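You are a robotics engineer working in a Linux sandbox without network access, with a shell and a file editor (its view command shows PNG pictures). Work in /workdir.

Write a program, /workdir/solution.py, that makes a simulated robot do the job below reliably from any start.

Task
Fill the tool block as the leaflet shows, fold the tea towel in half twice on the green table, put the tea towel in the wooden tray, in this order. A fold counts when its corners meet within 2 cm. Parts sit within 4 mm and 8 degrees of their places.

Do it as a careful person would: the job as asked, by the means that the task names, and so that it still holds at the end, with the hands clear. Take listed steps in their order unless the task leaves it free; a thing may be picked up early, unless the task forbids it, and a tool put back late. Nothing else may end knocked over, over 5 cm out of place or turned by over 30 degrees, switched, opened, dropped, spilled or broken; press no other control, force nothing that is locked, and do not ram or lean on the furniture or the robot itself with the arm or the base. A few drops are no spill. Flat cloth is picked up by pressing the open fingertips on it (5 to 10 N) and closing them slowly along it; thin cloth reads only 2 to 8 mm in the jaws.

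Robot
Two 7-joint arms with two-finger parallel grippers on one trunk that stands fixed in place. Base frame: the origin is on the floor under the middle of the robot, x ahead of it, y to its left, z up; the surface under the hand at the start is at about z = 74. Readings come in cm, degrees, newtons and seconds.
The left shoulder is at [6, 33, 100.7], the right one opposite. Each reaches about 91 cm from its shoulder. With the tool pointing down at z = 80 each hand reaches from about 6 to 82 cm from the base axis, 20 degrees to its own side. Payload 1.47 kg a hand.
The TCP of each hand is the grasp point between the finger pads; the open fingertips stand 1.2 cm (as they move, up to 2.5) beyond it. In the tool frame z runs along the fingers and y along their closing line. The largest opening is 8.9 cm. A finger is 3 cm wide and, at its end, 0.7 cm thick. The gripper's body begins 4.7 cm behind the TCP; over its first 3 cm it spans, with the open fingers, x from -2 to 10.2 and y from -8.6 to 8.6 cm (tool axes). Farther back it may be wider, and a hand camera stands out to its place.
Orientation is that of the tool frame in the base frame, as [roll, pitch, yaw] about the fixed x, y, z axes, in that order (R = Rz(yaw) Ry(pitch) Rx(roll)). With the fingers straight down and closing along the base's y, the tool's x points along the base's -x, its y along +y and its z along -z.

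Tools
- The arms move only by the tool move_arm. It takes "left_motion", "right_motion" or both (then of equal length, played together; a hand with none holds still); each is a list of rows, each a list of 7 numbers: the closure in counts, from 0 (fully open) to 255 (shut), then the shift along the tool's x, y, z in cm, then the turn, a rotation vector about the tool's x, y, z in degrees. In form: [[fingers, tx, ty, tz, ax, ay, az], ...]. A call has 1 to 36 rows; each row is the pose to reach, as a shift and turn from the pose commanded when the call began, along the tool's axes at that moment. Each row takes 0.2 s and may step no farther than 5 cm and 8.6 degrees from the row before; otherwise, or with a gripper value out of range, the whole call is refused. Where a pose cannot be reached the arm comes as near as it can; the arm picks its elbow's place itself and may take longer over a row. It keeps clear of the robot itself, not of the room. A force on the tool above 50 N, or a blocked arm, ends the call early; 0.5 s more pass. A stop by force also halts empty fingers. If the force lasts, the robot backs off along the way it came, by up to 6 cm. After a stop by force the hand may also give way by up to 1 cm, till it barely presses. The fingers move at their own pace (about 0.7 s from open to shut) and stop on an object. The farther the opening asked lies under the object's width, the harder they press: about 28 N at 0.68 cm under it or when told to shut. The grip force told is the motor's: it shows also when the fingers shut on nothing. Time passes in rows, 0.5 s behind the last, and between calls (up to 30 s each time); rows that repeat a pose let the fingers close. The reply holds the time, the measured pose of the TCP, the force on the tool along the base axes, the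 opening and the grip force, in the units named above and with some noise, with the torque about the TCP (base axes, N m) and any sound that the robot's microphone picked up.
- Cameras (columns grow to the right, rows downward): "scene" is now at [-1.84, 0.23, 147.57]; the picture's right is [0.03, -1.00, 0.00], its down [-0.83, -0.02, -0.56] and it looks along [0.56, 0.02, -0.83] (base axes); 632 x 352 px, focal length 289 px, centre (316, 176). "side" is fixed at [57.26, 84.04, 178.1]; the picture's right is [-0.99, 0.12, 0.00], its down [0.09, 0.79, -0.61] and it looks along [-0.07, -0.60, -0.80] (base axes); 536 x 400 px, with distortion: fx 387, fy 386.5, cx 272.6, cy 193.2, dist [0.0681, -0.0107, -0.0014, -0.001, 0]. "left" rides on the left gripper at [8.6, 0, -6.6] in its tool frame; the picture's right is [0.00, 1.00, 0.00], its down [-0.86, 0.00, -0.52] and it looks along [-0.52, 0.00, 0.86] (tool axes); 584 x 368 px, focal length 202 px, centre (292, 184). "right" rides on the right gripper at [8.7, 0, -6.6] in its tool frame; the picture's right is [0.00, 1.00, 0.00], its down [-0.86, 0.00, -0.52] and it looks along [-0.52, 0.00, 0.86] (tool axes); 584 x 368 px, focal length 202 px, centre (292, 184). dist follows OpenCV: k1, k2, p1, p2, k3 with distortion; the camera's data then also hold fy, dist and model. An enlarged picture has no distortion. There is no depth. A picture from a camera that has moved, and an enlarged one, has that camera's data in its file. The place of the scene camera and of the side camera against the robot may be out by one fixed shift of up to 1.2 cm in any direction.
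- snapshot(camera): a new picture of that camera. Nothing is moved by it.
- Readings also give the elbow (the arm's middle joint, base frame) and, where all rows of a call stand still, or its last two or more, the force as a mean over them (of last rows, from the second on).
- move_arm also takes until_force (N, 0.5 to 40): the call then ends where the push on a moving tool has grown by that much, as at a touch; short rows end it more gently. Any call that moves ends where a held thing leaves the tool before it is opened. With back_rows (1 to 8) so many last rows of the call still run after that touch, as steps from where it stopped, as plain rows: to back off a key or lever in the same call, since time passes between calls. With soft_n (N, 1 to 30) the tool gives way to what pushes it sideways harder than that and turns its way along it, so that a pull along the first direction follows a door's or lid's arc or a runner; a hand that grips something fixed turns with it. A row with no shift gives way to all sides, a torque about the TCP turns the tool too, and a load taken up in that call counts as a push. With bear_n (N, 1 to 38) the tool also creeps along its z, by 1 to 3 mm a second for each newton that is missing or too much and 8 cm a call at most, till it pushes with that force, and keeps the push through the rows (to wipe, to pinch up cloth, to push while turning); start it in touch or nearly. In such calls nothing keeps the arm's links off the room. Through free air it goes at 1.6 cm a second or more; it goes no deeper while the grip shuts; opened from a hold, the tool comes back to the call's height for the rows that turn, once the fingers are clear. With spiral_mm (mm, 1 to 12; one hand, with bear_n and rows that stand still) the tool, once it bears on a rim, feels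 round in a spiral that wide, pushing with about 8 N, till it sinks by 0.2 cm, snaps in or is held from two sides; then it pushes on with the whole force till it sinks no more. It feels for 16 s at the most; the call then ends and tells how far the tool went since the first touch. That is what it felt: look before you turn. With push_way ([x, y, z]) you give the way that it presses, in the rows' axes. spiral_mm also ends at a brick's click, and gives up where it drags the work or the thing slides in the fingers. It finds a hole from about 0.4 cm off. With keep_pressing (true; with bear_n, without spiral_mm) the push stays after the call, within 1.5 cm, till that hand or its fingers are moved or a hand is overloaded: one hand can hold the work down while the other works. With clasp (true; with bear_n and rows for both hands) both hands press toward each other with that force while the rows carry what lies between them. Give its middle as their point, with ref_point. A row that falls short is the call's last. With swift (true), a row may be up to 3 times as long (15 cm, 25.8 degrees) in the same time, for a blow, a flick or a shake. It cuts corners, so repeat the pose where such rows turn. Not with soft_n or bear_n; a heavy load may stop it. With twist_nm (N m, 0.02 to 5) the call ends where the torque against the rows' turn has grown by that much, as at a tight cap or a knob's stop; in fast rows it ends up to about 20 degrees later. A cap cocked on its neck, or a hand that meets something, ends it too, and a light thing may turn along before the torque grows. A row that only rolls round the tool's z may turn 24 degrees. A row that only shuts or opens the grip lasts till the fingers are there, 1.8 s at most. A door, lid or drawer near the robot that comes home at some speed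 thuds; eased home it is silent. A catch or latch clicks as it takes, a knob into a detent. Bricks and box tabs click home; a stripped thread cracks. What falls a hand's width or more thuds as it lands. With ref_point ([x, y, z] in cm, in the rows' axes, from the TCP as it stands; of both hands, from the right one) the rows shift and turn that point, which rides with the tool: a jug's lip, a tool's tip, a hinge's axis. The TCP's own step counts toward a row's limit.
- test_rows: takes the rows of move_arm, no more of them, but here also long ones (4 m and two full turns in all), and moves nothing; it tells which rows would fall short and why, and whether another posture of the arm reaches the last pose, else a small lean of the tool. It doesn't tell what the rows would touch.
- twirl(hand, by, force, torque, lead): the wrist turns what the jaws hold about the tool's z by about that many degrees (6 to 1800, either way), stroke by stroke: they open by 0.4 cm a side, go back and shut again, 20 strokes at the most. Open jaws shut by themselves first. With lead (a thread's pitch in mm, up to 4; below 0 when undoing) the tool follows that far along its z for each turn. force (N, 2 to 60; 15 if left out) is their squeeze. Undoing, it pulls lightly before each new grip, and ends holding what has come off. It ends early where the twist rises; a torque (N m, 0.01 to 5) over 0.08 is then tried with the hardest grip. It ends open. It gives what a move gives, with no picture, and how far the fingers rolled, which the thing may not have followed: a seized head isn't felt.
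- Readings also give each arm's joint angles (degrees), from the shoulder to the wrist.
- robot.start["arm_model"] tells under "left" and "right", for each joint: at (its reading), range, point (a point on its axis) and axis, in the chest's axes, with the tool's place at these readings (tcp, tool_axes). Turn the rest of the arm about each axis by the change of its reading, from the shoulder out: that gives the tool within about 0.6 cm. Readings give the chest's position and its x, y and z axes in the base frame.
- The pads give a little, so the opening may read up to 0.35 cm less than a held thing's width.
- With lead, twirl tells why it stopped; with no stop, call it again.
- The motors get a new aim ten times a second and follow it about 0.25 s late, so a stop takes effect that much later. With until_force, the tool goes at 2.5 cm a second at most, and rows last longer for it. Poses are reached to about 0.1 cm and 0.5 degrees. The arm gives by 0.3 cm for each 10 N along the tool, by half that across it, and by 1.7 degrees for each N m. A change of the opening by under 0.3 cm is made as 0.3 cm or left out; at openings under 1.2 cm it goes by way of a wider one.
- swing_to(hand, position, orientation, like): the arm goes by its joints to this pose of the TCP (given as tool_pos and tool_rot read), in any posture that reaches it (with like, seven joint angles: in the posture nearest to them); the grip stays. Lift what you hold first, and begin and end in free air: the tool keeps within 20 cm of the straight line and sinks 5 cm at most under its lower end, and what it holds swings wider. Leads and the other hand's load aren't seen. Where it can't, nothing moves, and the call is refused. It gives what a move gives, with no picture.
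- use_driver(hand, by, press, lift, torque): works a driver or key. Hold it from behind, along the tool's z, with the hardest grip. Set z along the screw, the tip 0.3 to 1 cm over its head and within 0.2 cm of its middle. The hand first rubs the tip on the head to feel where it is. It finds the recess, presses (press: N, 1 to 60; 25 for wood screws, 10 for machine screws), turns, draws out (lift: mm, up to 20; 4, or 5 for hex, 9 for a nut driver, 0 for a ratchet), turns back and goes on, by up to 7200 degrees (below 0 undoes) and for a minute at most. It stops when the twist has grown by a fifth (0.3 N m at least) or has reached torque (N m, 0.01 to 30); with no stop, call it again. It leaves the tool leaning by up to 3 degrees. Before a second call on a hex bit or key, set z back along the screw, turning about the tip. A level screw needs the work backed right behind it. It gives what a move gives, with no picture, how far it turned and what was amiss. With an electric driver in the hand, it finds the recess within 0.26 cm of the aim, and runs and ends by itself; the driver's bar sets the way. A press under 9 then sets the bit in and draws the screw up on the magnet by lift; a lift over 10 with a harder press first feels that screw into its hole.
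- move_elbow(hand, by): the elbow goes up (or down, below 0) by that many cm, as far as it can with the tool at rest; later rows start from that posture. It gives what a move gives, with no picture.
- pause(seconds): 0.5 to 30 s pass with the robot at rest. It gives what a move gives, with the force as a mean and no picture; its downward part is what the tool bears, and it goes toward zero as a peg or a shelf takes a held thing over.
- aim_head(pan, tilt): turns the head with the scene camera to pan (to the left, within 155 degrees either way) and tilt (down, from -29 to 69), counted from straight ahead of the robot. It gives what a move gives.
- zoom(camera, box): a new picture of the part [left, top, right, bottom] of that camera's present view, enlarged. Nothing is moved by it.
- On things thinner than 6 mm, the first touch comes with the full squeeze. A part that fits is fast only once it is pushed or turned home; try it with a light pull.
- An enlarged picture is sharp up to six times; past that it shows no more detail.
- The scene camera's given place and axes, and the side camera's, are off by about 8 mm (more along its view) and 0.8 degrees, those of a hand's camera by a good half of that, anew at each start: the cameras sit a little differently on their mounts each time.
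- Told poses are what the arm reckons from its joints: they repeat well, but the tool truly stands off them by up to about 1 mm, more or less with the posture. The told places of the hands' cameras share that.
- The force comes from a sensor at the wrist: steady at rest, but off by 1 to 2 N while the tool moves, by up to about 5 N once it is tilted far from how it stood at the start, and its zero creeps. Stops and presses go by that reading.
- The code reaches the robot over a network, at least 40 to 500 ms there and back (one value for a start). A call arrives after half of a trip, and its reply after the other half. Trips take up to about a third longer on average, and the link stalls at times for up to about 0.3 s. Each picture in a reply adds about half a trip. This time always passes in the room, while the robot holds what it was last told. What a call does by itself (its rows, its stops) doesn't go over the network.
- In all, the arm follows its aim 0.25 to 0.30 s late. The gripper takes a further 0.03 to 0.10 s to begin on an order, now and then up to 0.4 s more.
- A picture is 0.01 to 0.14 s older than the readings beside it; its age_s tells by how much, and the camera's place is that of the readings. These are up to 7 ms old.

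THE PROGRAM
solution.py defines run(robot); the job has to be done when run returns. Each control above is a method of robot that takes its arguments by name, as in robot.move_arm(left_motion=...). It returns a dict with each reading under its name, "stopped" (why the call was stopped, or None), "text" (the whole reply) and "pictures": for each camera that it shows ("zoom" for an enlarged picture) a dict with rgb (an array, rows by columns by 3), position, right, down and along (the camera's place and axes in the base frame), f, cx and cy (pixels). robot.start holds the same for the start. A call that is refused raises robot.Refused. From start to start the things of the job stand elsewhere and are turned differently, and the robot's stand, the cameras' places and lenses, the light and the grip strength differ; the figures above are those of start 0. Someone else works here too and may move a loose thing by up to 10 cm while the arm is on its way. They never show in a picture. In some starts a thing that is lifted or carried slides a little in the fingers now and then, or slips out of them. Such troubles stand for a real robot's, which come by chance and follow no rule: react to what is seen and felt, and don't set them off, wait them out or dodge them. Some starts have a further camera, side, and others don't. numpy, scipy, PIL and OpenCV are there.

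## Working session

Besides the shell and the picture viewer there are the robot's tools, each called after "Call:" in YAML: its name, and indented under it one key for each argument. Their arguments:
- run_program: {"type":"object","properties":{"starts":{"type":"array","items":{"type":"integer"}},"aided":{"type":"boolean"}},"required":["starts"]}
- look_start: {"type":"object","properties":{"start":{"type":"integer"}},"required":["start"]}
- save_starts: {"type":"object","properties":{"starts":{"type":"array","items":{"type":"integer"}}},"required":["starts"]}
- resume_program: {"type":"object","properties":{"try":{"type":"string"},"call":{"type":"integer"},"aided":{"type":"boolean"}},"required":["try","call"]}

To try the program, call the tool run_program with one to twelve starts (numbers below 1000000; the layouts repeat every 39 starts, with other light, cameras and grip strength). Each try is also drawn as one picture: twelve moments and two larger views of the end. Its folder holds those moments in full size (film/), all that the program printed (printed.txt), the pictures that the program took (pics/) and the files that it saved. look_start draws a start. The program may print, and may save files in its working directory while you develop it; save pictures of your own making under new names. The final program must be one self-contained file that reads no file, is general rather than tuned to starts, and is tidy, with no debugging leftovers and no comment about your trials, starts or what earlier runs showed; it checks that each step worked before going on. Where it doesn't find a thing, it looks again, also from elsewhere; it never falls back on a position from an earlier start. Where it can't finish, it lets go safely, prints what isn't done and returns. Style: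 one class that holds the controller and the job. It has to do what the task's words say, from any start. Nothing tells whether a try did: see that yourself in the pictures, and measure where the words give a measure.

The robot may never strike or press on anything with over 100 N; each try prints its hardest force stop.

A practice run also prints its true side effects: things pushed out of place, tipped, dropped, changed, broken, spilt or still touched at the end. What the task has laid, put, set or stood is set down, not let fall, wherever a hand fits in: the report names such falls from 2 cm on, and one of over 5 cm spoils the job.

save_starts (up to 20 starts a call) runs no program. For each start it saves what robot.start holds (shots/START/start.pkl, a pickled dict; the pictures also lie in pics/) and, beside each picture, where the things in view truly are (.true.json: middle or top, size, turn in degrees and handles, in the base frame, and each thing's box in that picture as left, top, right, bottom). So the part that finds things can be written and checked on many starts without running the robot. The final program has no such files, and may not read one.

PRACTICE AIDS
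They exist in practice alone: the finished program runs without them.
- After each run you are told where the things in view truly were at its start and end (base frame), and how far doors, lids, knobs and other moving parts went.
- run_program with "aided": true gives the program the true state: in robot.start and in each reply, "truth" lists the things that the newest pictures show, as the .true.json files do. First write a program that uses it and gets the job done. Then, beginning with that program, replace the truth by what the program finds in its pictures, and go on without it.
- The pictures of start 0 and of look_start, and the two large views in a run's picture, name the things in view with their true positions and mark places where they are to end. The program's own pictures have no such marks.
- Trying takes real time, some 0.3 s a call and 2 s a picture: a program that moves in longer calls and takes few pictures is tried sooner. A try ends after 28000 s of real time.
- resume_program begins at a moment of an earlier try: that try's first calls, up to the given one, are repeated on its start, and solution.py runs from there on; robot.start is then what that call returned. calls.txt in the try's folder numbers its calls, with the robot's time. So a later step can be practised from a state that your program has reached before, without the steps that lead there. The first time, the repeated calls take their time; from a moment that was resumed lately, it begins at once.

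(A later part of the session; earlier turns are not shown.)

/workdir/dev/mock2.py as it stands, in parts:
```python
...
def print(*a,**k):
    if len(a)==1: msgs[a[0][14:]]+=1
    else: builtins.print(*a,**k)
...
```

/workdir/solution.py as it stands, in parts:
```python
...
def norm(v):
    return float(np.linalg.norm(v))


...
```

Call:
run_program:
  starts: [31327,31328,31338,31339,31342,31343,31347,31349,31351,31352,31353,31355]

```text
start 31327: the program ran to its end; ended at 725 s after 340 calls; force stops 0; side effects: none; picture: runs/117_start31327/film.png
truly, at the start (base frame, cm): tool block middle [58.4, 25.4, 76.0], turned -86.0 degrees; little spade middle [40.5, 24.9, 74.7], turned -175.0 degrees; little rake middle [30.4, 25.9, 74.7], turned -173.0 degrees; little tamper middle [45.3, 23.1, 74.7], turned -180.0 degrees; little brush middle [35.7, 23.7, 74.7], turned -178.0 degrees; little dibber middle [49.5, 17.4, 74.7], turned -171.0 degrees; gravel vial middle [61.7, -5.4, 77.0], turned -170.0 degrees; sand vial middle [76.2, -5.6, 77.0], turned -76.0 degrees; charcoal vial middle [79.6, -18.9, 77.0], turned -17.0 degrees; chalk vial middle [73.9, -18.1, 77.0], turned -21.0 degrees; bark vial middle [65.0, 5.0, 77.0], turned -136.0 degrees; tea towel middle [42.8, -14.1, 74.1], its own corners [[27.4, -34.1, 74.1], [55.6, -35.1, 74.1], [57.5, 5.1, 74.1], [29.4, 6.1, 74.1]], 100% lying open; green table top [66.5, -10.0, 74.0], turned 90.0 degrees; wooden tray top [57.1, -48.0, 74.5], turned 105.0 degrees
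truly, at the end (base frame, cm): tool block middle [58.5, 25.5, 76.0], turned -86.0 degrees; little spade middle [60.5, 35.0, 82.4], turned 94.0 degrees; little rake middle [60.8, 30.3, 81.9], turned 93.0 degrees; little tamper middle [61.0, 25.7, 81.9], turned 94.0 degrees; little brush middle [61.3, 21.0, 82.2], turned 94.0 degrees; little dibber middle [61.7, 16.3, 82.3], turned 95.0 degrees; gravel vial middle [56.1, 34.8, 79.4], turned -133.0 degrees; sand vial middle [56.4, 30.1, 79.4], turned -42.0 degrees; charcoal vial middle [56.7, 25.4, 79.4], turned 36.0 degrees; chalk vial middle [57.0, 20.6, 79.4], turned 17.0 degrees; bark vial middle [57.4, 16.1, 79.4], turned -107.0 degrees; tea towel middle [55.9, -48.7, 74.9], its own corners [[65.8, -54.6, 74.6], [65.7, -54.2, 74.8], [66.5, -54.9, 74.9], [65.5, -54.3, 76.0]], 28% lying open; green table top [66.5, -10.0, 74.0], turned 90.0 degrees; wooden tray top [57.0, -48.1, 74.5], turned 104.0 degrees; wooden tray middle [57.0, -48.1, 75.4], turned -76.0 degrees; folded yellow t-shirt middle [51.5, 66.8, 77.1], turned -89.0 degrees
The job is done.

start 31328: the program ran to its end; ended at 709 s after 351 calls; force stops 0; side effects: none; picture: runs/117_start31328/film.png
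truly, at the start (base frame, cm): tool block middle [61.7, 39.0, 76.0], turned 101.0 degrees; little spade middle [40.5, 30.6, 74.7], turned -180.0 degrees; little rake middle [30.1, 37.2, 74.7], turned -176.0 degrees; little tamper middle [44.3, 29.8, 74.7], turned -177.0 degrees; little brush middle [35.9, 29.7, 74.7], turned -179.0 degrees; little dibber middle [51.8, 31.9, 74.7], turned -177.0 degrees; gravel vial middle [64.1, 1.5, 77.0], turned -94.0 degrees; sand vial middle [65.2, -19.1, 77.0], turned -141.0 degrees; charcoal vial middle [79.8, -10.1, 77.0], turned -64.0 degrees; chalk vial middle [69.9, -1.9, 77.0], turned -22.0 degrees; bark vial middle [67.7, 16.5, 77.0], turned -131.0 degrees; tea towel middle [44.1, -1.5, 74.1], its own corners [[29.5, -22.1, 74.1], [57.6, -22.0, 74.1], [58.1, 18.2, 74.1], [29.9, 18.2, 74.1]], 100% lying open; green table top [66.5, 0.0, 74.0], turned 90.0 degrees; wooden tray top [45.1, -39.1, 74.5], turned 111.0 degrees; wooden tray middle [45.1, -39.1, 75.4], turned -69.0 degrees
truly, at the end (base frame, cm): tool block middle [61.7, 39.0, 76.0], turned 101.0 degrees; little spade middle [60.8, 29.3, 82.4], turned 101.0 degrees; little rake middle [60.0, 34.0, 81.9], turned 100.0 degrees; little tamper middle [59.1, 38.6, 81.9], turned 100.0 degrees; little brush middle [58.2, 43.2, 82.2], turned 100.0 degrees; little dibber middle [57.4, 47.8, 82.3], turned 101.0 degrees; gravel vial middle [65.3, 30.2, 79.4], turned -55.0 degrees; sand vial middle [64.4, 34.8, 79.4], turned -85.0 degrees; charcoal vial middle [63.5, 39.4, 79.4], turned -24.0 degrees; chalk vial middle [62.6, 44.0, 79.4], turned 17.0 degrees; bark vial middle [61.8, 48.7, 79.4], turned -106.0 degrees; tea towel middle [43.9, -40.0, 74.9], its own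 corners [[54.6, -44.6, 74.6], [54.3, -44.3, 74.8], [55.0, -44.9, 74.9], [54.1, -44.9, 75.8]], 28% lying open; green table top [66.5, 0.0, 74.0], turned 90.0 degrees; wooden tray top [44.6, -38.9, 74.5], turned 110.0 degrees; wooden tray middle [44.6, -38.9, 75.4], turned -70.0 degrees; folded yellow t-shirt middle [51.5, 76.8, 77.1], turned -89.0 degrees
The job is done.

start 31338: the program ran to its end; ended at 688 s after 315 calls; force stops 0; side effects: none; picture: runs/117_start31338/film.png
truly, at the start (base frame, cm): tool block middle [58.6, 27.5, 76.0], turned -85.0 degrees; little spade middle [40.1, 30.1, 74.7], turned -177.0 degrees; little rake middle [30.9, 32.2, 74.7], turned -178.0 degrees; little tamper middle [45.3, 31.7, 74.7], turned 179.0 degrees; little brush middle [36.1, 26.4, 74.7], turned -180.0 degrees; little dibber middle [49.4, 26.8, 74.7], turned -177.0 degrees; gravel vial middle [72.2, 6.2, 77.0], turned -147.0 degrees; sand vial middle [66.0, 3.1, 77.0], turned -88.0 degrees; charcoal vial middle [72.3, -1.3, 77.0], turned 81.0 degrees; chalk vial middle [62.8, -9.8, 77.0], turned 0.0 degrees; bark vial middle [65.4, -2.4, 77.0], turned -53.0 degrees; tea towel middle [44.7, -8.4, 74.1], its own corners [[29.9, -28.8, 74.1], [58.0, -29.1, 74.1], [58.9, 11.2, 74.1], [30.7, 11.4, 74.1]], 100% lying open; green table top [66.5, -5.0, 74.0], turned 90.0 degrees; wooden tray top [56.5, -43.7, 74.5], turned 86.0 degrees
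truly, at the end (base frame, cm): tool block middle [58.7, 27.5, 76.0], turned -85.0 degrees; little spade middle [60.4, 37.1, 82.4], turned 95.0 degrees; little rake middle [60.9, 32.5, 81.9], turned 96.0 degrees; little tamper middle [61.3, 27.7, 81.9], turned 95.0 degrees; little brush middle [61.7, 23.1, 82.2], turned 96.0 degrees; little dibber middle [62.1, 18.4, 82.3], turned 96.0 degrees; gravel vial middle [56.1, 36.8, 79.4], turned -120.0 degrees; sand vial middle [56.6, 32.1, 79.4], turned -17.0 degrees; charcoal vial middle [57.0, 27.4, 79.4], turned 113.0 degrees; chalk vial middle [57.4, 22.7, 79.4], turned 42.0 degrees; bark vial middle [57.8, 18.0, 79.4], turned -18.0 degrees; tea towel middle [54.7, -43.0, 74.9], its own corners [[62.2, -51.8, 74.6], [62.2, -51.3, 74.8], [62.3, -52.5, 74.8], [61.8, -51.8, 75.5]], 28% lying open; green table top [66.5, -5.0, 74.0], turned 90.0 degrees; wooden tray top [55.7, -42.6, 74.5], turned 85.0 degrees; wooden tray middle [55.7, -42.6, 75.4], turned -95.0 degrees; folded yellow t-shirt middle [51.5, 71.8, 77.1], turned -89.0 degrees
The job is done.

start 31339: the program ran to its end; ended at 586 s after 315 calls; force stops 0; side effects: none; picture: runs/117_start31339/film.png
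truly, at the start (base frame, cm): tool block middle [66.4, 20.2, 76.0], turned -100.0 degrees; little spade middle [45.7, 21.6, 74.7], turned -180.0 degrees; little rake middle [36.0, 22.9, 74.7], turned -177.0 degrees; little tamper middle [50.9, 27.2, 74.7], turned -176.0 degrees; little brush middle [41.4, 23.7, 74.7], turned 176.0 degrees; little dibber middle [56.3, 24.1, 74.7], turned -173.0 degrees; gravel vial middle [75.3, -15.3, 77.0], turned -109.0 degrees; sand vial middle [67.0, -3.4, 77.0], turned -45.0 degrees; charcoal vial middle [66.7, -16.1, 77.0], turned 175.0 degrees; chalk vial middle [52.1, 10.2, 77.0], turned 56.0 degrees; bark vial middle [45.1, 10.1, 77.0], turned 138.0 degrees; tea towel middle [48.1, -15.1, 74.1], its own corners [[33.0, -35.3, 74.1], [61.1, -35.9, 74.1], [62.5, 4.3, 74.1], [34.4, 4.9, 74.1]], 100% lying open; green table top [71.5, -10.0, 74.0], turned 90.0 degrees; wooden tray top [62.6, -52.3, 74.5], turned 71.0 degrees; wooden tray middle [62.6, -52.3, 75.4], turned -109.0 degrees
truly, at the end (base frame, cm): tool block middle [66.4, 20.2, 76.0], turned -100.0 degrees; little spade middle [70.5, 28.9, 82.4], turned 80.0 degrees; little rake middle [69.8, 24.4, 81.9], turned 80.0 degrees; little tamper middle [68.9, 19.7, 81.9], turned 80.0 degrees; little brush middle [68.1, 15.1, 82.2], turned 80.0 degrees; little dibber middle [67.4, 10.5, 82.3], turned 80.0 degrees; gravel vial middle [66.3, 29.8, 79.4], turned -85.0 degrees; sand vial middle [65.5, 25.1, 79.4], turned -24.0 degrees; charcoal vial middle [64.7, 20.4, 79.4], turned -155.0 degrees; chalk vial middle [63.9, 15.8, 79.4], turned 73.0 degrees; bark vial middle [63.1, 11.2, 79.4], turned 159.0 degrees; tea towel middle [62.2, -52.9, 75.0], its own corners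 [[67.9, -63.0, 74.6], [67.9, -62.5, 74.8], [68.1, -63.7, 74.9], [67.6, -62.4, 76.1]], 28% lying open; green table top [71.5, -10.0, 74.0], turned 90.0 degrees; wooden tray top [63.4, -53.1, 74.5], turned 70.0 degrees; wooden tray middle [63.4, -53.1, 75.4], turned -110.0 degrees; folded yellow t-shirt middle [56.5, 66.8, 77.1], turned -89.0 degrees
The job is done.

start 31342: the program ran to its end; ended at 784 s after 354 calls; force stops 0; side effects: none; picture: runs/117_start31342/film.png
truly, at the start (base frame, cm): tool block middle [64.1, 45.5, 76.0], turned 100.0 degrees; little spade middle [46.2, 40.0, 74.7], turned 179.0 degrees; little rake middle [37.4, 32.7, 74.7], turned 177.0 degrees; little tamper middle [50.3, 38.1, 74.7], turned -180.0 degrees; little brush middle [41.7, 36.6, 74.7], turned 178.0 degrees; little dibber middle [53.9, 37.7, 74.7], turned -178.0 degrees; gravel vial middle [76.3, -12.5, 77.0], turned -167.0 degrees; sand vial middle [74.2, 0.8, 77.0], turned -18.0 degrees; charcoal vial middle [68.6, -5.4, 77.0], turned 31.0 degrees; chalk vial middle [67.4, 19.6, 77.0], turned 177.0 degrees; bark vial middle [68.5, 25.2, 77.0], turned -79.0 degrees; tea towel middle [51.3, 3.5, 74.1], its own corners [[36.4, -16.9, 74.1], [64.5, -17.1, 74.1], [65.5, 23.0, 74.1], [37.4, 23.3, 74.1]], 100% lying open; green table top [71.5, 5.0, 74.0], turned 90.0 degrees; wooden tray top [53.9, -35.7, 74.5], turned 104.0 degrees; wooden tray middle [53.9, -35.7, 75.4], turned -76.0 degrees
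truly, at the end (base frame, cm): tool block middle [63.9, 45.0, 76.0], turned 97.0 degrees; little spade middle [62.4, 35.3, 82.4], turned 99.0 degrees; little rake middle [61.8, 40.0, 81.9], turned 99.0 degrees; little tamper middle [61.2, 44.7, 81.9], turned 98.0 degrees; little brush middle [60.7, 49.4, 82.2], turned 96.0 degrees; little dibber middle [60.2, 54.1, 82.3], turned 97.0 degrees; gravel vial middle [66.9, 35.9, 79.4], turned -127.0 degrees; sand vial middle [66.3, 40.5, 79.4], turned 45.0 degrees; charcoal vial middle [65.6, 45.2, 79.4], turned 73.0 degrees; chalk vial middle [65.2, 49.9, 79.4], turned -164.0 degrees; bark vial middle [64.6, 54.6, 79.4], turned -109.0 degrees; tea towel middle [52.9, -36.6, 75.0], its own corners [[62.7, -42.4, 74.6], [62.2, -42.4, 74.8], [63.1, -42.9, 75.9], [62.3, -42.8, 75.9]], 28% lying open; green table top [71.5, 5.0, 74.0], turned 90.0 degrees; wooden tray top [53.5, -35.5, 74.5], turned 103.0 degrees; wooden tray middle [53.5, -35.5, 75.4], turned -77.0 degrees
The job is done.

start 31343: the program ran to its end; ended at 630 s after 310 calls; force stops 0; side effects: none; picture: runs/117_start31343/film.png
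truly, at the start (base frame, cm): tool block middle [57.7, 21.3, 76.0], turned -81.0 degrees; little spade middle [34.8, 18.0, 74.7], turned -179.0 degrees; little rake middle [26.1, 20.1, 74.7], turned 175.0 degrees; little tamper middle [39.8, 19.4, 74.7], turned 172.0 degrees; little brush middle [30.9, 18.0, 74.7], turned 178.0 degrees; little dibber middle [45.8, 19.2, 74.7], turned -167.0 degrees; gravel vial middle [41.9, 6.4, 77.0], turned 57.0 degrees; sand vial middle [58.5, -13.9, 77.0], turned 145.0 degrees; charcoal vial middle [59.0, -28.1, 77.0], turned -125.0 degrees; chalk vial middle [56.2, -7.5, 77.0], turned 77.0 degrees; bark vial middle [71.6, -18.3, 77.0], turned 84.0 degrees; tea towel middle [39.7, -18.4, 74.1], its own corners [[24.9, -38.9, 74.1], [53.0, -39.1, 74.1], [53.9, 1.2, 74.1], [25.7, 1.4, 74.1]], 100% lying open; green table top [61.5, -15.0, 74.0], turned 90.0 degrees; wooden tray top [41.6, -56.6, 74.5], turned 75.0 degrees; wooden tray middle [41.6, -56.6, 75.4], turned -105.0 degrees
truly, at the end (base frame, cm): tool block middle [57.7, 21.3, 76.0], turned -81.0 degrees; little spade middle [58.8, 31.1, 82.4], turned 99.0 degrees; little rake middle [59.5, 26.3, 81.9], turned 99.0 degrees; little tamper middle [60.3, 21.8, 81.9], turned 99.0 degrees; little brush middle [61.0, 17.1, 82.2], turned 99.0 degrees; little dibber middle [61.8, 12.5, 82.3], turned 98.0 degrees; gravel vial middle [54.5, 30.3, 79.4], turned 103.0 degrees; sand vial middle [55.3, 25.7, 79.4], turned -165.0 degrees; charcoal vial middle [56.0, 21.1, 79.4], turned -68.0 degrees; chalk vial middle [56.8, 16.4, 79.4], turned 125.0 degrees; bark vial middle [57.5, 11.8, 79.4], turned 131.0 degrees; tea towel middle [40.1, -56.7, 74.9], its own corners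 [[46.2, -66.7, 74.6], [46.1, -66.3, 74.8], [46.3, -67.3, 74.9], [45.4, -66.6, 75.8]], 28% lying open; green table top [61.5, -15.0, 74.0], turned 90.0 degrees; wooden tray top [41.2, -56.2, 74.5], turned 74.0 degrees; wooden tray middle [41.2, -56.2, 75.4], turned -106.0 degrees; folded yellow t-shirt middle [46.5, 61.8, 77.1], turned -89.0 degrees
The job is done.

start 31347: the program ran to its end; ended at 563 s after 308 calls; force stops 0; side effects: none; picture: runs/117_start31347/film.png
truly, at the start (base frame, cm): tool block middle [60.5, 49.2, 76.0], turned -72.0 degrees; little spade middle [40.6, 40.1, 74.7], turned 172.0 degrees; little rake middle [30.4, 34.1, 74.7], turned 178.0 degrees; little tamper middle [45.3, 38.1, 74.7], turned -180.0 degrees; little brush middle [35.7, 37.1, 74.7], turned 177.0 degrees; little dibber middle [48.8, 38.6, 74.7], turned -179.0 degrees; gravel vial middle [66.7, 13.1, 77.0], turned -131.0 degrees; sand vial middle [74.7, 3.9, 77.0], turned 33.0 degrees; charcoal vial middle [63.4, -4.6, 77.0], turned 8.0 degrees; chalk vial middle [69.0, 3.5, 77.0], turned -73.0 degrees; bark vial middle [61.3, 13.5, 77.0], turned -98.0 degrees; tea towel middle [42.2, 2.1, 74.1], its own corners [[27.2, -18.3, 74.1], [55.4, -18.6, 74.1], [56.5, 21.6, 74.1], [28.3, 22.0, 74.1]], 100% lying open; green table top [66.5, 5.0, 74.0], turned 90.0 degrees; wooden tray top [46.6, -33.8, 74.5], turned 88.0 degrees; wooden tray middle [46.6, -33.8, 75.4], turned -92.0 degrees
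truly, at the end (base frame, cm): tool block middle [60.6, 49.2, 76.0], turned -72.0 degrees; little spade middle [60.1, 59.0, 82.4], turned 108.0 degrees; little rake middle [61.6, 54.5, 81.9], turned 108.0 degrees; little tamper middle [63.0, 50.0, 81.9], turned 108.0 degrees; little brush middle [64.5, 45.5, 82.2], turned 108.0 degrees; little dibber middle [65.9, 41.0, 82.3], turned 108.0 degrees; gravel vial middle [56.0, 57.7, 79.4], turned -96.0 degrees; sand vial middle [57.5, 53.2, 79.4], turned 74.0 degrees; charcoal vial middle [58.9, 48.8, 79.4], turned 59.0 degrees; chalk vial middle [60.4, 44.2, 79.4], turned -30.0 degrees; bark vial middle [61.8, 39.8, 79.4], turned -61.0 degrees; tea towel middle [45.6, -34.0, 74.9], its own corners [[53.4, -42.5, 74.6], [53.3, -42.3, 74.8], [54.0, -42.9, 75.0], [53.6, -41.8, 75.9]], 28% lying open; green table top [66.5, 5.0, 74.0], turned 90.0 degrees; wooden tray top [46.4, -33.7, 74.5], turned 87.0 degrees; wooden tray middle [46.4, -33.7, 75.4], turned -93.0 degrees
The job is done.

start 31349: the program ran to its end; ended at 696 s after 357 calls; force stops 0; side effects: none; picture: runs/117_start31349/film.png
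truly, at the start (base frame, cm): tool block middle [67.3, 25.0, 76.0], turned -100.0 degrees; little spade middle [45.8, 22.3, 74.7], turned -177.0 degrees; little rake middle [35.5, 27.0, 74.7], turned 173.0 degrees; little tamper middle [50.5, 25.9, 74.7], turned 176.0 degrees; little brush middle [40.5, 26.9, 74.7], turned -178.0 degrees; little dibber middle [54.2, 23.8, 74.7], turned -179.0 degrees; gravel vial middle [47.9, 10.0, 77.0], turned -83.0 degrees; sand vial middle [85.4, -16.3, 77.0], turned 151.0 degrees; charcoal vial middle [75.9, -24.9, 77.0], turned 176.0 degrees; chalk vial middle [67.6, -4.9, 77.0], turned 145.0 degrees; bark vial middle [67.0, -10.9, 77.0], turned -115.0 degrees; tea towel middle [49.7, -13.4, 74.1], its own corners [[34.9, -33.8, 74.1], [63.0, -34.1, 74.1], [63.9, 6.2, 74.1], [35.7, 6.4, 74.1]], 100% lying open; green table top [71.5, -10.0, 74.0], turned 90.0 degrees; wooden tray top [50.5, -49.0, 74.5], turned 104.0 degrees; wooden tray middle [50.5, -49.0, 75.4], turned -76.0 degrees; tool block leaflet middle [92.3, 13.8, 87.3], turned -96.0 degrees
truly, at the end (base frame, cm): tool block middle [67.4, 25.0, 76.0], turned -100.0 degrees; little spade middle [71.5, 33.8, 82.4], turned 81.0 degrees; little rake middle [70.7, 29.1, 81.9], turned 80.0 degrees; little tamper middle [69.9, 24.5, 81.9], turned 80.0 degrees; little brush middle [69.1, 19.9, 82.2], turned 80.0 degrees; little dibber middle [68.3, 15.3, 82.3], turned 81.0 degrees; gravel vial middle [67.2, 34.6, 79.4], turned -64.0 degrees; sand vial middle [66.5, 29.9, 79.4], turned -177.0 degrees; charcoal vial middle [65.6, 25.2, 79.4], turned -146.0 degrees; chalk vial middle [64.9, 20.7, 79.4], turned 166.0 degrees; bark vial middle [64.1, 16.0, 79.4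], turned -89.0 degrees; tea towel middle [48.8, -49.5, 75.0], its own corners [[58.5, -55.6, 74.6], [58.2, -55.4, 74.8], [59.4, -55.7, 75.0], [58.3, -54.7, 76.1]], 28% lying open; green table top [71.5, -10.0, 74.0], turned 90.0 degrees; wooden tray top [49.5, -48.8, 74.5], turned 101.0 degrees; wooden tray middle [49.5, -48.8, 75.4], turned -79.0 degrees; folded yellow t-shirt middle [56.5, 66.8, 77.1], turned -89.0 degrees
The job is done.

start 31351: the program ran to its end; ended at 727 s after 382 calls; force stops 0; side effects: none; picture: runs/117_start31351/film.png
truly, at the start (base frame, cm): tool block middle [65.9, 32.2, 76.0], turned 109.0 degrees; little spade middle [46.3, 25.1, 74.7], turned 178.0 degrees; little rake middle [36.3, 31.2, 74.7], turned 174.0 degrees; little tamper middle [50.6, 27.9, 74.7], turned 176.0 degrees; little brush middle [40.8, 24.5, 74.7], turned 178.0 degrees; little dibber middle [54.3, 28.2, 74.7], turned 179.0 degrees; gravel vial middle [76.1, 5.1, 77.0], turned -73.0 degrees; sand vial middle [83.4, -3.8, 77.0], turned -116.0 degrees; charcoal vial middle [70.3, 3.6, 77.0], turned 59.0 degrees; chalk vial middle [73.9, -19.2, 77.0], turned -122.0 degrees; bark vial middle [63.2, 14.0, 77.0], turned 174.0 degrees; tea towel middle [49.7, -8.4, 74.1], its own corners [[34.9, -28.8, 74.1], [63.0, -29.1, 74.1], [63.9, 11.2, 74.1], [35.7, 11.4, 74.1]], 100% lying open; green table top [71.5, -5.0, 74.0], turned 90.0 degrees; wooden tray top [56.7, -44.9, 74.5], turned 93.0 degrees
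truly, at the end (base frame, cm): tool block middle [65.9, 32.2, 76.0], turned 109.0 degrees; little spade middle [66.5, 22.6, 82.4], turned 109.0 degrees; little rake middle [65.0, 26.9, 81.9], turned 110.0 degrees; little tamper middle [63.4, 31.4, 81.9], turned 109.0 degrees; little brush middle [61.9, 35.8, 82.2], turned 109.0 degrees; little dibber middle [60.4, 40.3, 82.3], turned 109.0 degrees; gravel vial middle [70.8, 24.0, 79.4], turned -31.0 degrees; sand vial middle [69.2, 28.4, 79.4], turned -71.0 degrees; charcoal vial middle [67.6, 32.9, 79.4], turned 103.0 degrees; chalk vial middle [66.1, 37.3, 79.4], turned -62.0 degrees; bark vial middle [64.5, 41.8, 79.4], turned -148.0 degrees; tea towel middle [55.5, -45.3, 74.9], its own corners [[64.2, -53.2, 74.6], [63.9, -53.1, 74.8], [64.7, -53.4, 74.9], [63.3, -52.9, 76.0]], 28% lying open; green table top [71.5, -5.0, 74.0], turned 90.0 degrees; wooden tray top [56.3, -44.7, 74.5], turned 91.0 degrees; wooden tray middle [56.3, -44.7, 75.4], turned -89.0 degrees; folded yellow t-shirt middle [56.5, 71.8, 77.1], turned -89.0 degrees
The job is done.

start 31352: the program ran to its end; ended at 674 s after 324 calls; force stops 0; side effects: none; picture: runs/117_start31352/film.png
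truly, at the start (base frame, cm): tool block middle [65.0, 27.4, 76.0], turned -86.0 degrees; little spade middle [45.8, 22.9, 74.7], turned 174.0 degrees; little rake middle [35.7, 16.1, 74.7], turned -176.0 degrees; little tamper middle [52.0, 21.0, 74.7], turned -176.0 degrees; little brush middle [41.0, 20.2, 74.7], turned -176.0 degrees; little dibber middle [56.0, 20.4, 74.7], turned -178.0 degrees; gravel vial middle [73.2, -14.5, 77.0], turned 165.0 degrees; sand vial middle [56.4, 9.1, 77.0], turned 159.0 degrees; charcoal vial middle [67.3, -25.8, 77.0], turned 18.0 degrees; chalk vial middle [70.4, -8.1, 77.0], turned -143.0 degrees; bark vial middle [68.6, 4.6, 77.0], turned -99.0 degrees; tea towel middle [49.7, -13.4, 74.1], its own corners [[34.9, -33.8, 74.1], [63.0, -34.1, 74.1], [63.9, 6.2, 74.1], [35.7, 6.4, 74.1]], 100% lying open; green table top [71.5, -10.0, 74.0], turned 90.0 degrees; wooden tray top [54.7, -51.2, 74.5], turned 112.0 degrees
truly, at the end (base frame, cm): tool block middle [64.8, 28.0, 76.0], turned -86.0 degrees; little spade middle [66.8, 37.6, 82.4], turned 93.0 degrees; little rake middle [67.1, 32.8, 81.9], turned 94.0 degrees; little tamper middle [67.4, 28.2, 81.9], turned 94.0 degrees; little brush middle [67.7, 23.5, 82.2], turned 93.0 degrees; little dibber middle [68.1, 18.8, 82.3], turned 93.0 degrees; gravel vial middle [62.4, 37.3, 79.4], turned -156.0 degrees; sand vial middle [62.7, 32.6, 79.4], turned -172.0 degrees; charcoal vial middle [63.0, 27.9, 79.4], turned 66.0 degrees; chalk vial middle [63.4, 23.2, 79.4], turned -106.0 degrees; bark vial middle [63.7, 18.5, 79.4], turned -70.0 degrees; tea towel middle [54.3, -52.0, 74.9], its own corners [[65.2, -55.9, 74.6], [64.9, -55.9, 74.8], [65.8, -56.2,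 74.9], [64.8, -56.3, 75.7]], 28% lying open; green table top [71.5, -10.0, 74.0], turned 90.0 degrees; wooden tray top [54.8, -51.1, 74.5], turned 112.0 degrees; wooden tray middle [54.8, -51.1, 75.4], turned -68.0 degrees; folded yellow t-shirt middle [56.5, 66.8, 77.1], turned -89.0 degrees
The job is done.

start 31353: the program ran to its end; ended at 661 s after 317 calls; force stops 0; side effects: none; picture: runs/117_start31353/film.png
truly, at the start (base frame, cm): tool block middle [59.3, 41.0, 76.0], turned -93.0 degrees; little spade middle [40.5, 35.2, 74.7], turned 179.0 degrees; little rake middle [30.0, 37.6, 74.7], turned 175.0 degrees; little tamper middle [44.8, 39.0, 74.7], turned -180.0 degrees; little brush middle [35.8, 35.1, 74.7], turned 177.0 degrees; little dibber middle [50.0, 42.7, 74.7], turned -175.0 degrees; gravel vial middle [73.9, -8.9, 77.0], turned 11.0 degrees; sand vial middle [62.5, 14.4, 77.0], turned -50.0 degrees; charcoal vial middle [70.4, 5.9, 77.0], turned 170.0 degrees; chalk vial middle [70.3, -1.1, 77.0], turned 3.0 degrees; bark vial middle [69.8, 18.7, 77.0], turned 55.0 degrees; tea towel middle [44.9, 4.0, 74.1], its own corners [[29.9, -16.4, 74.1], [58.1, -16.7, 74.1], [59.2, 23.5, 74.1], [31.0, 23.9, 74.1]], 100% lying open; green table top [66.5, 5.0, 74.0], turned 90.0 degrees; wooden tray top [49.5, -38.3, 74.5], turned 74.0 degrees; tool block leaflet middle [86.0, 30.6, 87.3], turned -87.0 degrees
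truly, at the end (base frame, cm): tool block middle [59.1, 40.6, 76.0], turned -93.0 degrees; little spade middle [62.3, 49.8, 82.4], turned 86.0 degrees; little rake middle [62.0, 45.1, 81.9], turned 86.0 degrees; little tamper middle [61.8, 40.4, 81.9], turned 86.0 degrees; little brush middle [61.5, 35.7, 82.2], turned 86.0 degrees; little dibber middle [61.2, 31.0, 82.3], turned 87.0 degrees; gravel vial middle [57.8, 50.1, 79.4], turned 39.0 degrees; sand vial middle [57.6, 45.3, 79.4], turned -35.0 degrees; charcoal vial middle [57.4, 40.7, 79.4], turned -170.0 degrees; chalk vial middle [57.1, 36.0, 79.4], turned 27.0 degrees; bark vial middle [56.8, 31.3, 79.4], turned 65.0 degrees; tea towel middle [48.5, -39.0, 74.9], its own corners [[54.5, -48.8, 74.6], [54.2, -48.7, 74.7], [54.5, -49.5, 74.9], [53.5, -49.1, 75.6]], 28% lying open; green table top [66.5, 5.0, 74.0], turned 90.0 degrees; wooden tray top [49.6, -38.3, 74.5], turned 73.0 degrees; wooden tray middle [49.6, -38.3, 75.4], turned -107.0 degrees
The job is done.

start 31355: the program ran to its end; ended at 653 s after 316 calls; force stops 0; side effects: none; picture: runs/117_start31355/film.png
truly, at the start (base frame, cm): tool block middle [60.8, 29.8, 76.0], turned -94.0 degrees; little spade middle [40.9, 24.0, 74.7], turned 173.0 degrees; little rake middle [30.8, 33.6, 74.7], turned -179.0 degrees; little tamper middle [47.4, 28.6, 74.7], turned -168.0 degrees; little brush middle [35.5, 24.5, 74.7], turned -177.0 degrees; little dibber middle [52.9, 24.9, 74.7], turned -179.0 degrees; gravel vial middle [64.3, 6.1, 77.0], turned -100.0 degrees; sand vial middle [62.7, -14.7, 77.0], turned -114.0 degrees; charcoal vial middle [70.2, 1.5, 77.0], turned -23.0 degrees; chalk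 vial middle [62.0, -3.1, 77.0], turned -110.0 degrees; bark vial middle [65.3, 13.8, 77.0], turned 89.0 degrees; tea towel middle [42.5, -6.3, 74.1], its own corners [[27.1, -26.3, 74.1], [55.1, -27.4, 74.1], [57.3, 12.8, 74.1], [29.1, 13.9, 74.1]], 100% lying open; green table top [66.5, -5.0, 74.0], turned 90.0 degrees; wooden tray top [48.7, -48.8, 74.5], turned 70.0 degrees
truly, at the end (base frame, cm): tool block middle [60.8, 29.7, 76.0], turned -94.0 degrees; little spade middle [64.1, 38.9, 82.4], turned 85.0 degrees; little rake middle [63.8, 34.2, 81.9], turned 86.0 degrees; little tamper middle [63.4, 29.6, 81.9], turned 86.0 degrees; little brush middle [63.1, 24.9, 82.2], turned 85.0 degrees; little dibber middle [62.8, 20.2, 82.3], turned 86.0 degrees; gravel vial middle [59.8, 39.2, 79.4], turned -79.0 degrees; sand vial middle [59.4, 34.5, 79.4], turned -78.0 degrees; charcoal vial middle [59.0, 29.9, 79.4], turned 0.0 degrees; chalk vial middle [58.7, 25.2, 79.4], turned -82.0 degrees; bark vial middle [58.4, 20.6, 79.4], turned -167.0 degrees; tea towel middle [47.7, -49.1, 74.9], its own corners [[53.1, -59.3, 74.6], [52.9, -59.0, 74.8], [53.0, -60.2, 74.9], [52.3, -59.6, 75.4]], 29% lying open; green table top [66.5, -5.0, 74.0], turned 90.0 degrees; wooden tray top [48.6, -48.8, 74.5], turned 69.0 degrees; wooden tray middle [48.6, -48.8, 75.4], turned -111.0 degrees; folded yellow t-shirt middle [51.5, 71.8, 77.1], turned -89.0 degrees
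The job is done.
```

```bash
cd /workdir && cp solution.py /tmp/solution_117.py && python - <<'E'
import numpy as np
D={
31327:("58.5 25.5 -86","60.5 35.0 94 60.8 30.3 93 61.0 25.7 94 61.3 21.0 94 61.7 16.3 95","56.1 34.8 56.4 30.1 56.7 25.4 57.0 20.6 57.4 16.1","65.8 -54.6 74.6 65.7 -54.2 74.8 66.5 -54.9 74.9 65.5 -54.3 76.0"),
31328:("61.7 39.0 101","60.8 29.3 101 60.0 34.0 100 59.1 38.6 100 58.2 43.2 100 57.4 47.8 101","65.3 30.2 64.4 34.8 63.5 39.4 62.6 44.0 61.8 48.7","54.6 -44.6 74.6 54.3 -44.3 74.8 55.0 -44.9 74.9 54.1 -44.9 75.8"),
31338:("58.7 27.5 -85","60.4 37.1 95 60.9 32.5 96 61.3 27.7 95 61.7 23.1 96 62.1 18.4 96","56.1 36.8 56.6 32.1 57.0 27.4 57.4 22.7 57.8 18.0","62.2 -51.8 74.6 62.2 -51.3 74.8 62.3 -52.5 74.8 61.8 -51.8 75.5"),
31339:("66.4 20.2 -100","70.5 28.9 80 69.8 24.4 80 68.9 19.7 80 68.1 15.1 80 67.4 10.5 80","66.3 29.8 65.5 25.1 64.7 20.4 63.9 15.8 63.1 11.2","67.9 -63.0 74.6 67.9 -62.5 74.8 68.1 -63.7 74.9 67.6 -62.4 76.1"),
31342:("63.9 45.0 97","62.4 35.3 99 61.8 40.0 99 61.2 44.7 98 60.7 49.4 96 60.2 54.1 97","66.9 35.9 66.3 40.5 65.6 45.2 65.2 49.9 64.6 54.6","62.7 -42.4 74.6 62.2 -42.4 74.8 63.1 -42.9 75.9 62.3 -42.8 75.9"),
31343:("57.7 21.3 -81","58.8 31.1 99 59.5 26.3 99 60.3 21.8 99 61.0 17.1 99 61.8 12.5 98","54.5 30.3 55.3 25.7 56.0 21.1 56.8 16.4 57.5 11.8","46.2 -66.7 74.6 46.1 -66.3 74.8 46.3 -67.3 74.9 45.4 -66.6 75.8"),
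31347:("60.6 49.2 -72","60.1 59.0 108 61.6 54.5 108 63.0 50.0 108 64.5 45.5 108 65.9 41.0 108","56.0 57.7 57.5 53.2 58.9 48.8 60.4 44.2 61.8 39.8","53.4 -42.5 74.6 53.3 -42.3 74.8 54.0 -42.9 75.0 53.6 -41.8 75.9"),
31349:("67.4 25.0 -100","71.5 33.8 81 70.7 29.1 80 69.9 24.5 80 69.1 19.9 80 68.3 15.3 81","67.2 34.6 66.5 29.9 65.6 25.2 64.9 20.7 64.1 16.0","58.5 -55.6 74.6 58.2 -55.4 74.8 59.4 -55.7 75.0 58.3 -54.7 76.1"),
31351:("65.9 32.2 109","66.5 22.6 109 65.0 26.9 110 63.4 31.4 109 61.9 35.8 109 60.4 40.3 109","70.8 24.0 69.2 28.4 67.6 32.9 66.1 37.3 64.5 41.8","64.2 -53.2 74.6 63.9 -53.1 74.8 64.7 -53.4 74.9 63.3 -52.9 76.0"),
31352:("64.8 28.0 -86","66.8 37.6 93 67.1 32.8 94 67.4 28.2 94 67.7 23.5 93 68.1 18.8 93","62.4 37.3 62.7 32.6 63.0 27.9 63.4 23.2 63.7 18.5","65.2 -55.9 74.6 64.9 -55.9 74.8 65.8 -56.2 74.9 64.8 -56.3 75.7"),
31353:("59.1 40.6 -93","62.3 49.8 86 62.0 45.1 86 61.8 40.4 86 61.5 35.7 86 61.2 31.0 87","57.8 50.1 57.6 45.3 57.4 40.7 57.1 36.0 56.8 31.3","54.5 -48.8 74.6 54.2 -48.7 74.7 54.5 -49.5 74.9 53.5 -49.1 75.6"),
31355:("60.8 29.7 -94","64.1 38.9 85 63.8 34.2 86 63.4 29.6 86 63.1 24.9 85 62.8 20.2 86","59.8 39.2 59.4 34.5 59.0 29.9 58.7 25.2 58.4 20.6","53.1 -59.3 74.6 52.9 -59.0 74.8 53.0 -60.2 74.9 52.3 -59.6 75.4")}
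for s,v in D.items():
    b,t,q,c=[np.array(x.split(),float) for x in v]; t=t.reshape(5,3); q=q.reshape(5,2); c=c.reshape(4,3)
    a=np.radians(b[2]); R=np.array([[np.cos(a),-np.sin(a)],[np.sin(a),np.cos(a)]]); xs=4.7*(np.arange(5)-2)
    et=np.linalg.norm((t[:,:2]-b[:2])@R-np.c_[xs,[2.65]*5],axis=1); eq=np.linalg.norm((q-b[:2])@R-np.c_[xs,[-1.75]*5],axis=1)
    print(s,f'tools {et.max()*10:.1f} mm vials {eq.max()*10:.1f} mm turn {abs((t[:,2]-b[2]+90)%180-90).max():.0f} corners {max(np.linalg.norm(x-y) for x in c for y in c):.2f} cm')
E
cat runs/117_*/printed.txt | sort | uniq -c
```

```text
31327 tools 1.7 mm vials 1.2 mm turn 1 corners 1.60 cm
31328 tools 1.2 mm vials 2.2 mm turn 1 corners 1.33 cm
31338 tools 1.2 mm vials 1.0 mm turn 1 corners 1.20 cm
31339 tools 1.7 mm vials 1.1 mm turn 0 corners 1.84 cm
31342 tools 1.2 mm vials 1.4 mm turn 2 corners 1.51 cm
31343 tools 1.1 mm vials 0.9 mm turn 1 corners 1.45 cm
31347 tools 1.5 mm vials 1.5 mm turn 0 corners 1.49 cm
31349 tools 1.4 mm vials 1.3 mm turn 1 corners 1.85 cm
31351 tools 1.6 mm vials 2.2 mm turn 1 corners 1.85 cm
31352 tools 0.8 mm vials 0.6 mm turn 1 corners 1.28 cm
31353 tools 0.9 mm vials 0.9 mm turn 1 corners 1.45 cm
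31355 tools 1.0 mm vials 1.6 mm turn 1 corners 1.21 cm
     12 The job is done.
```

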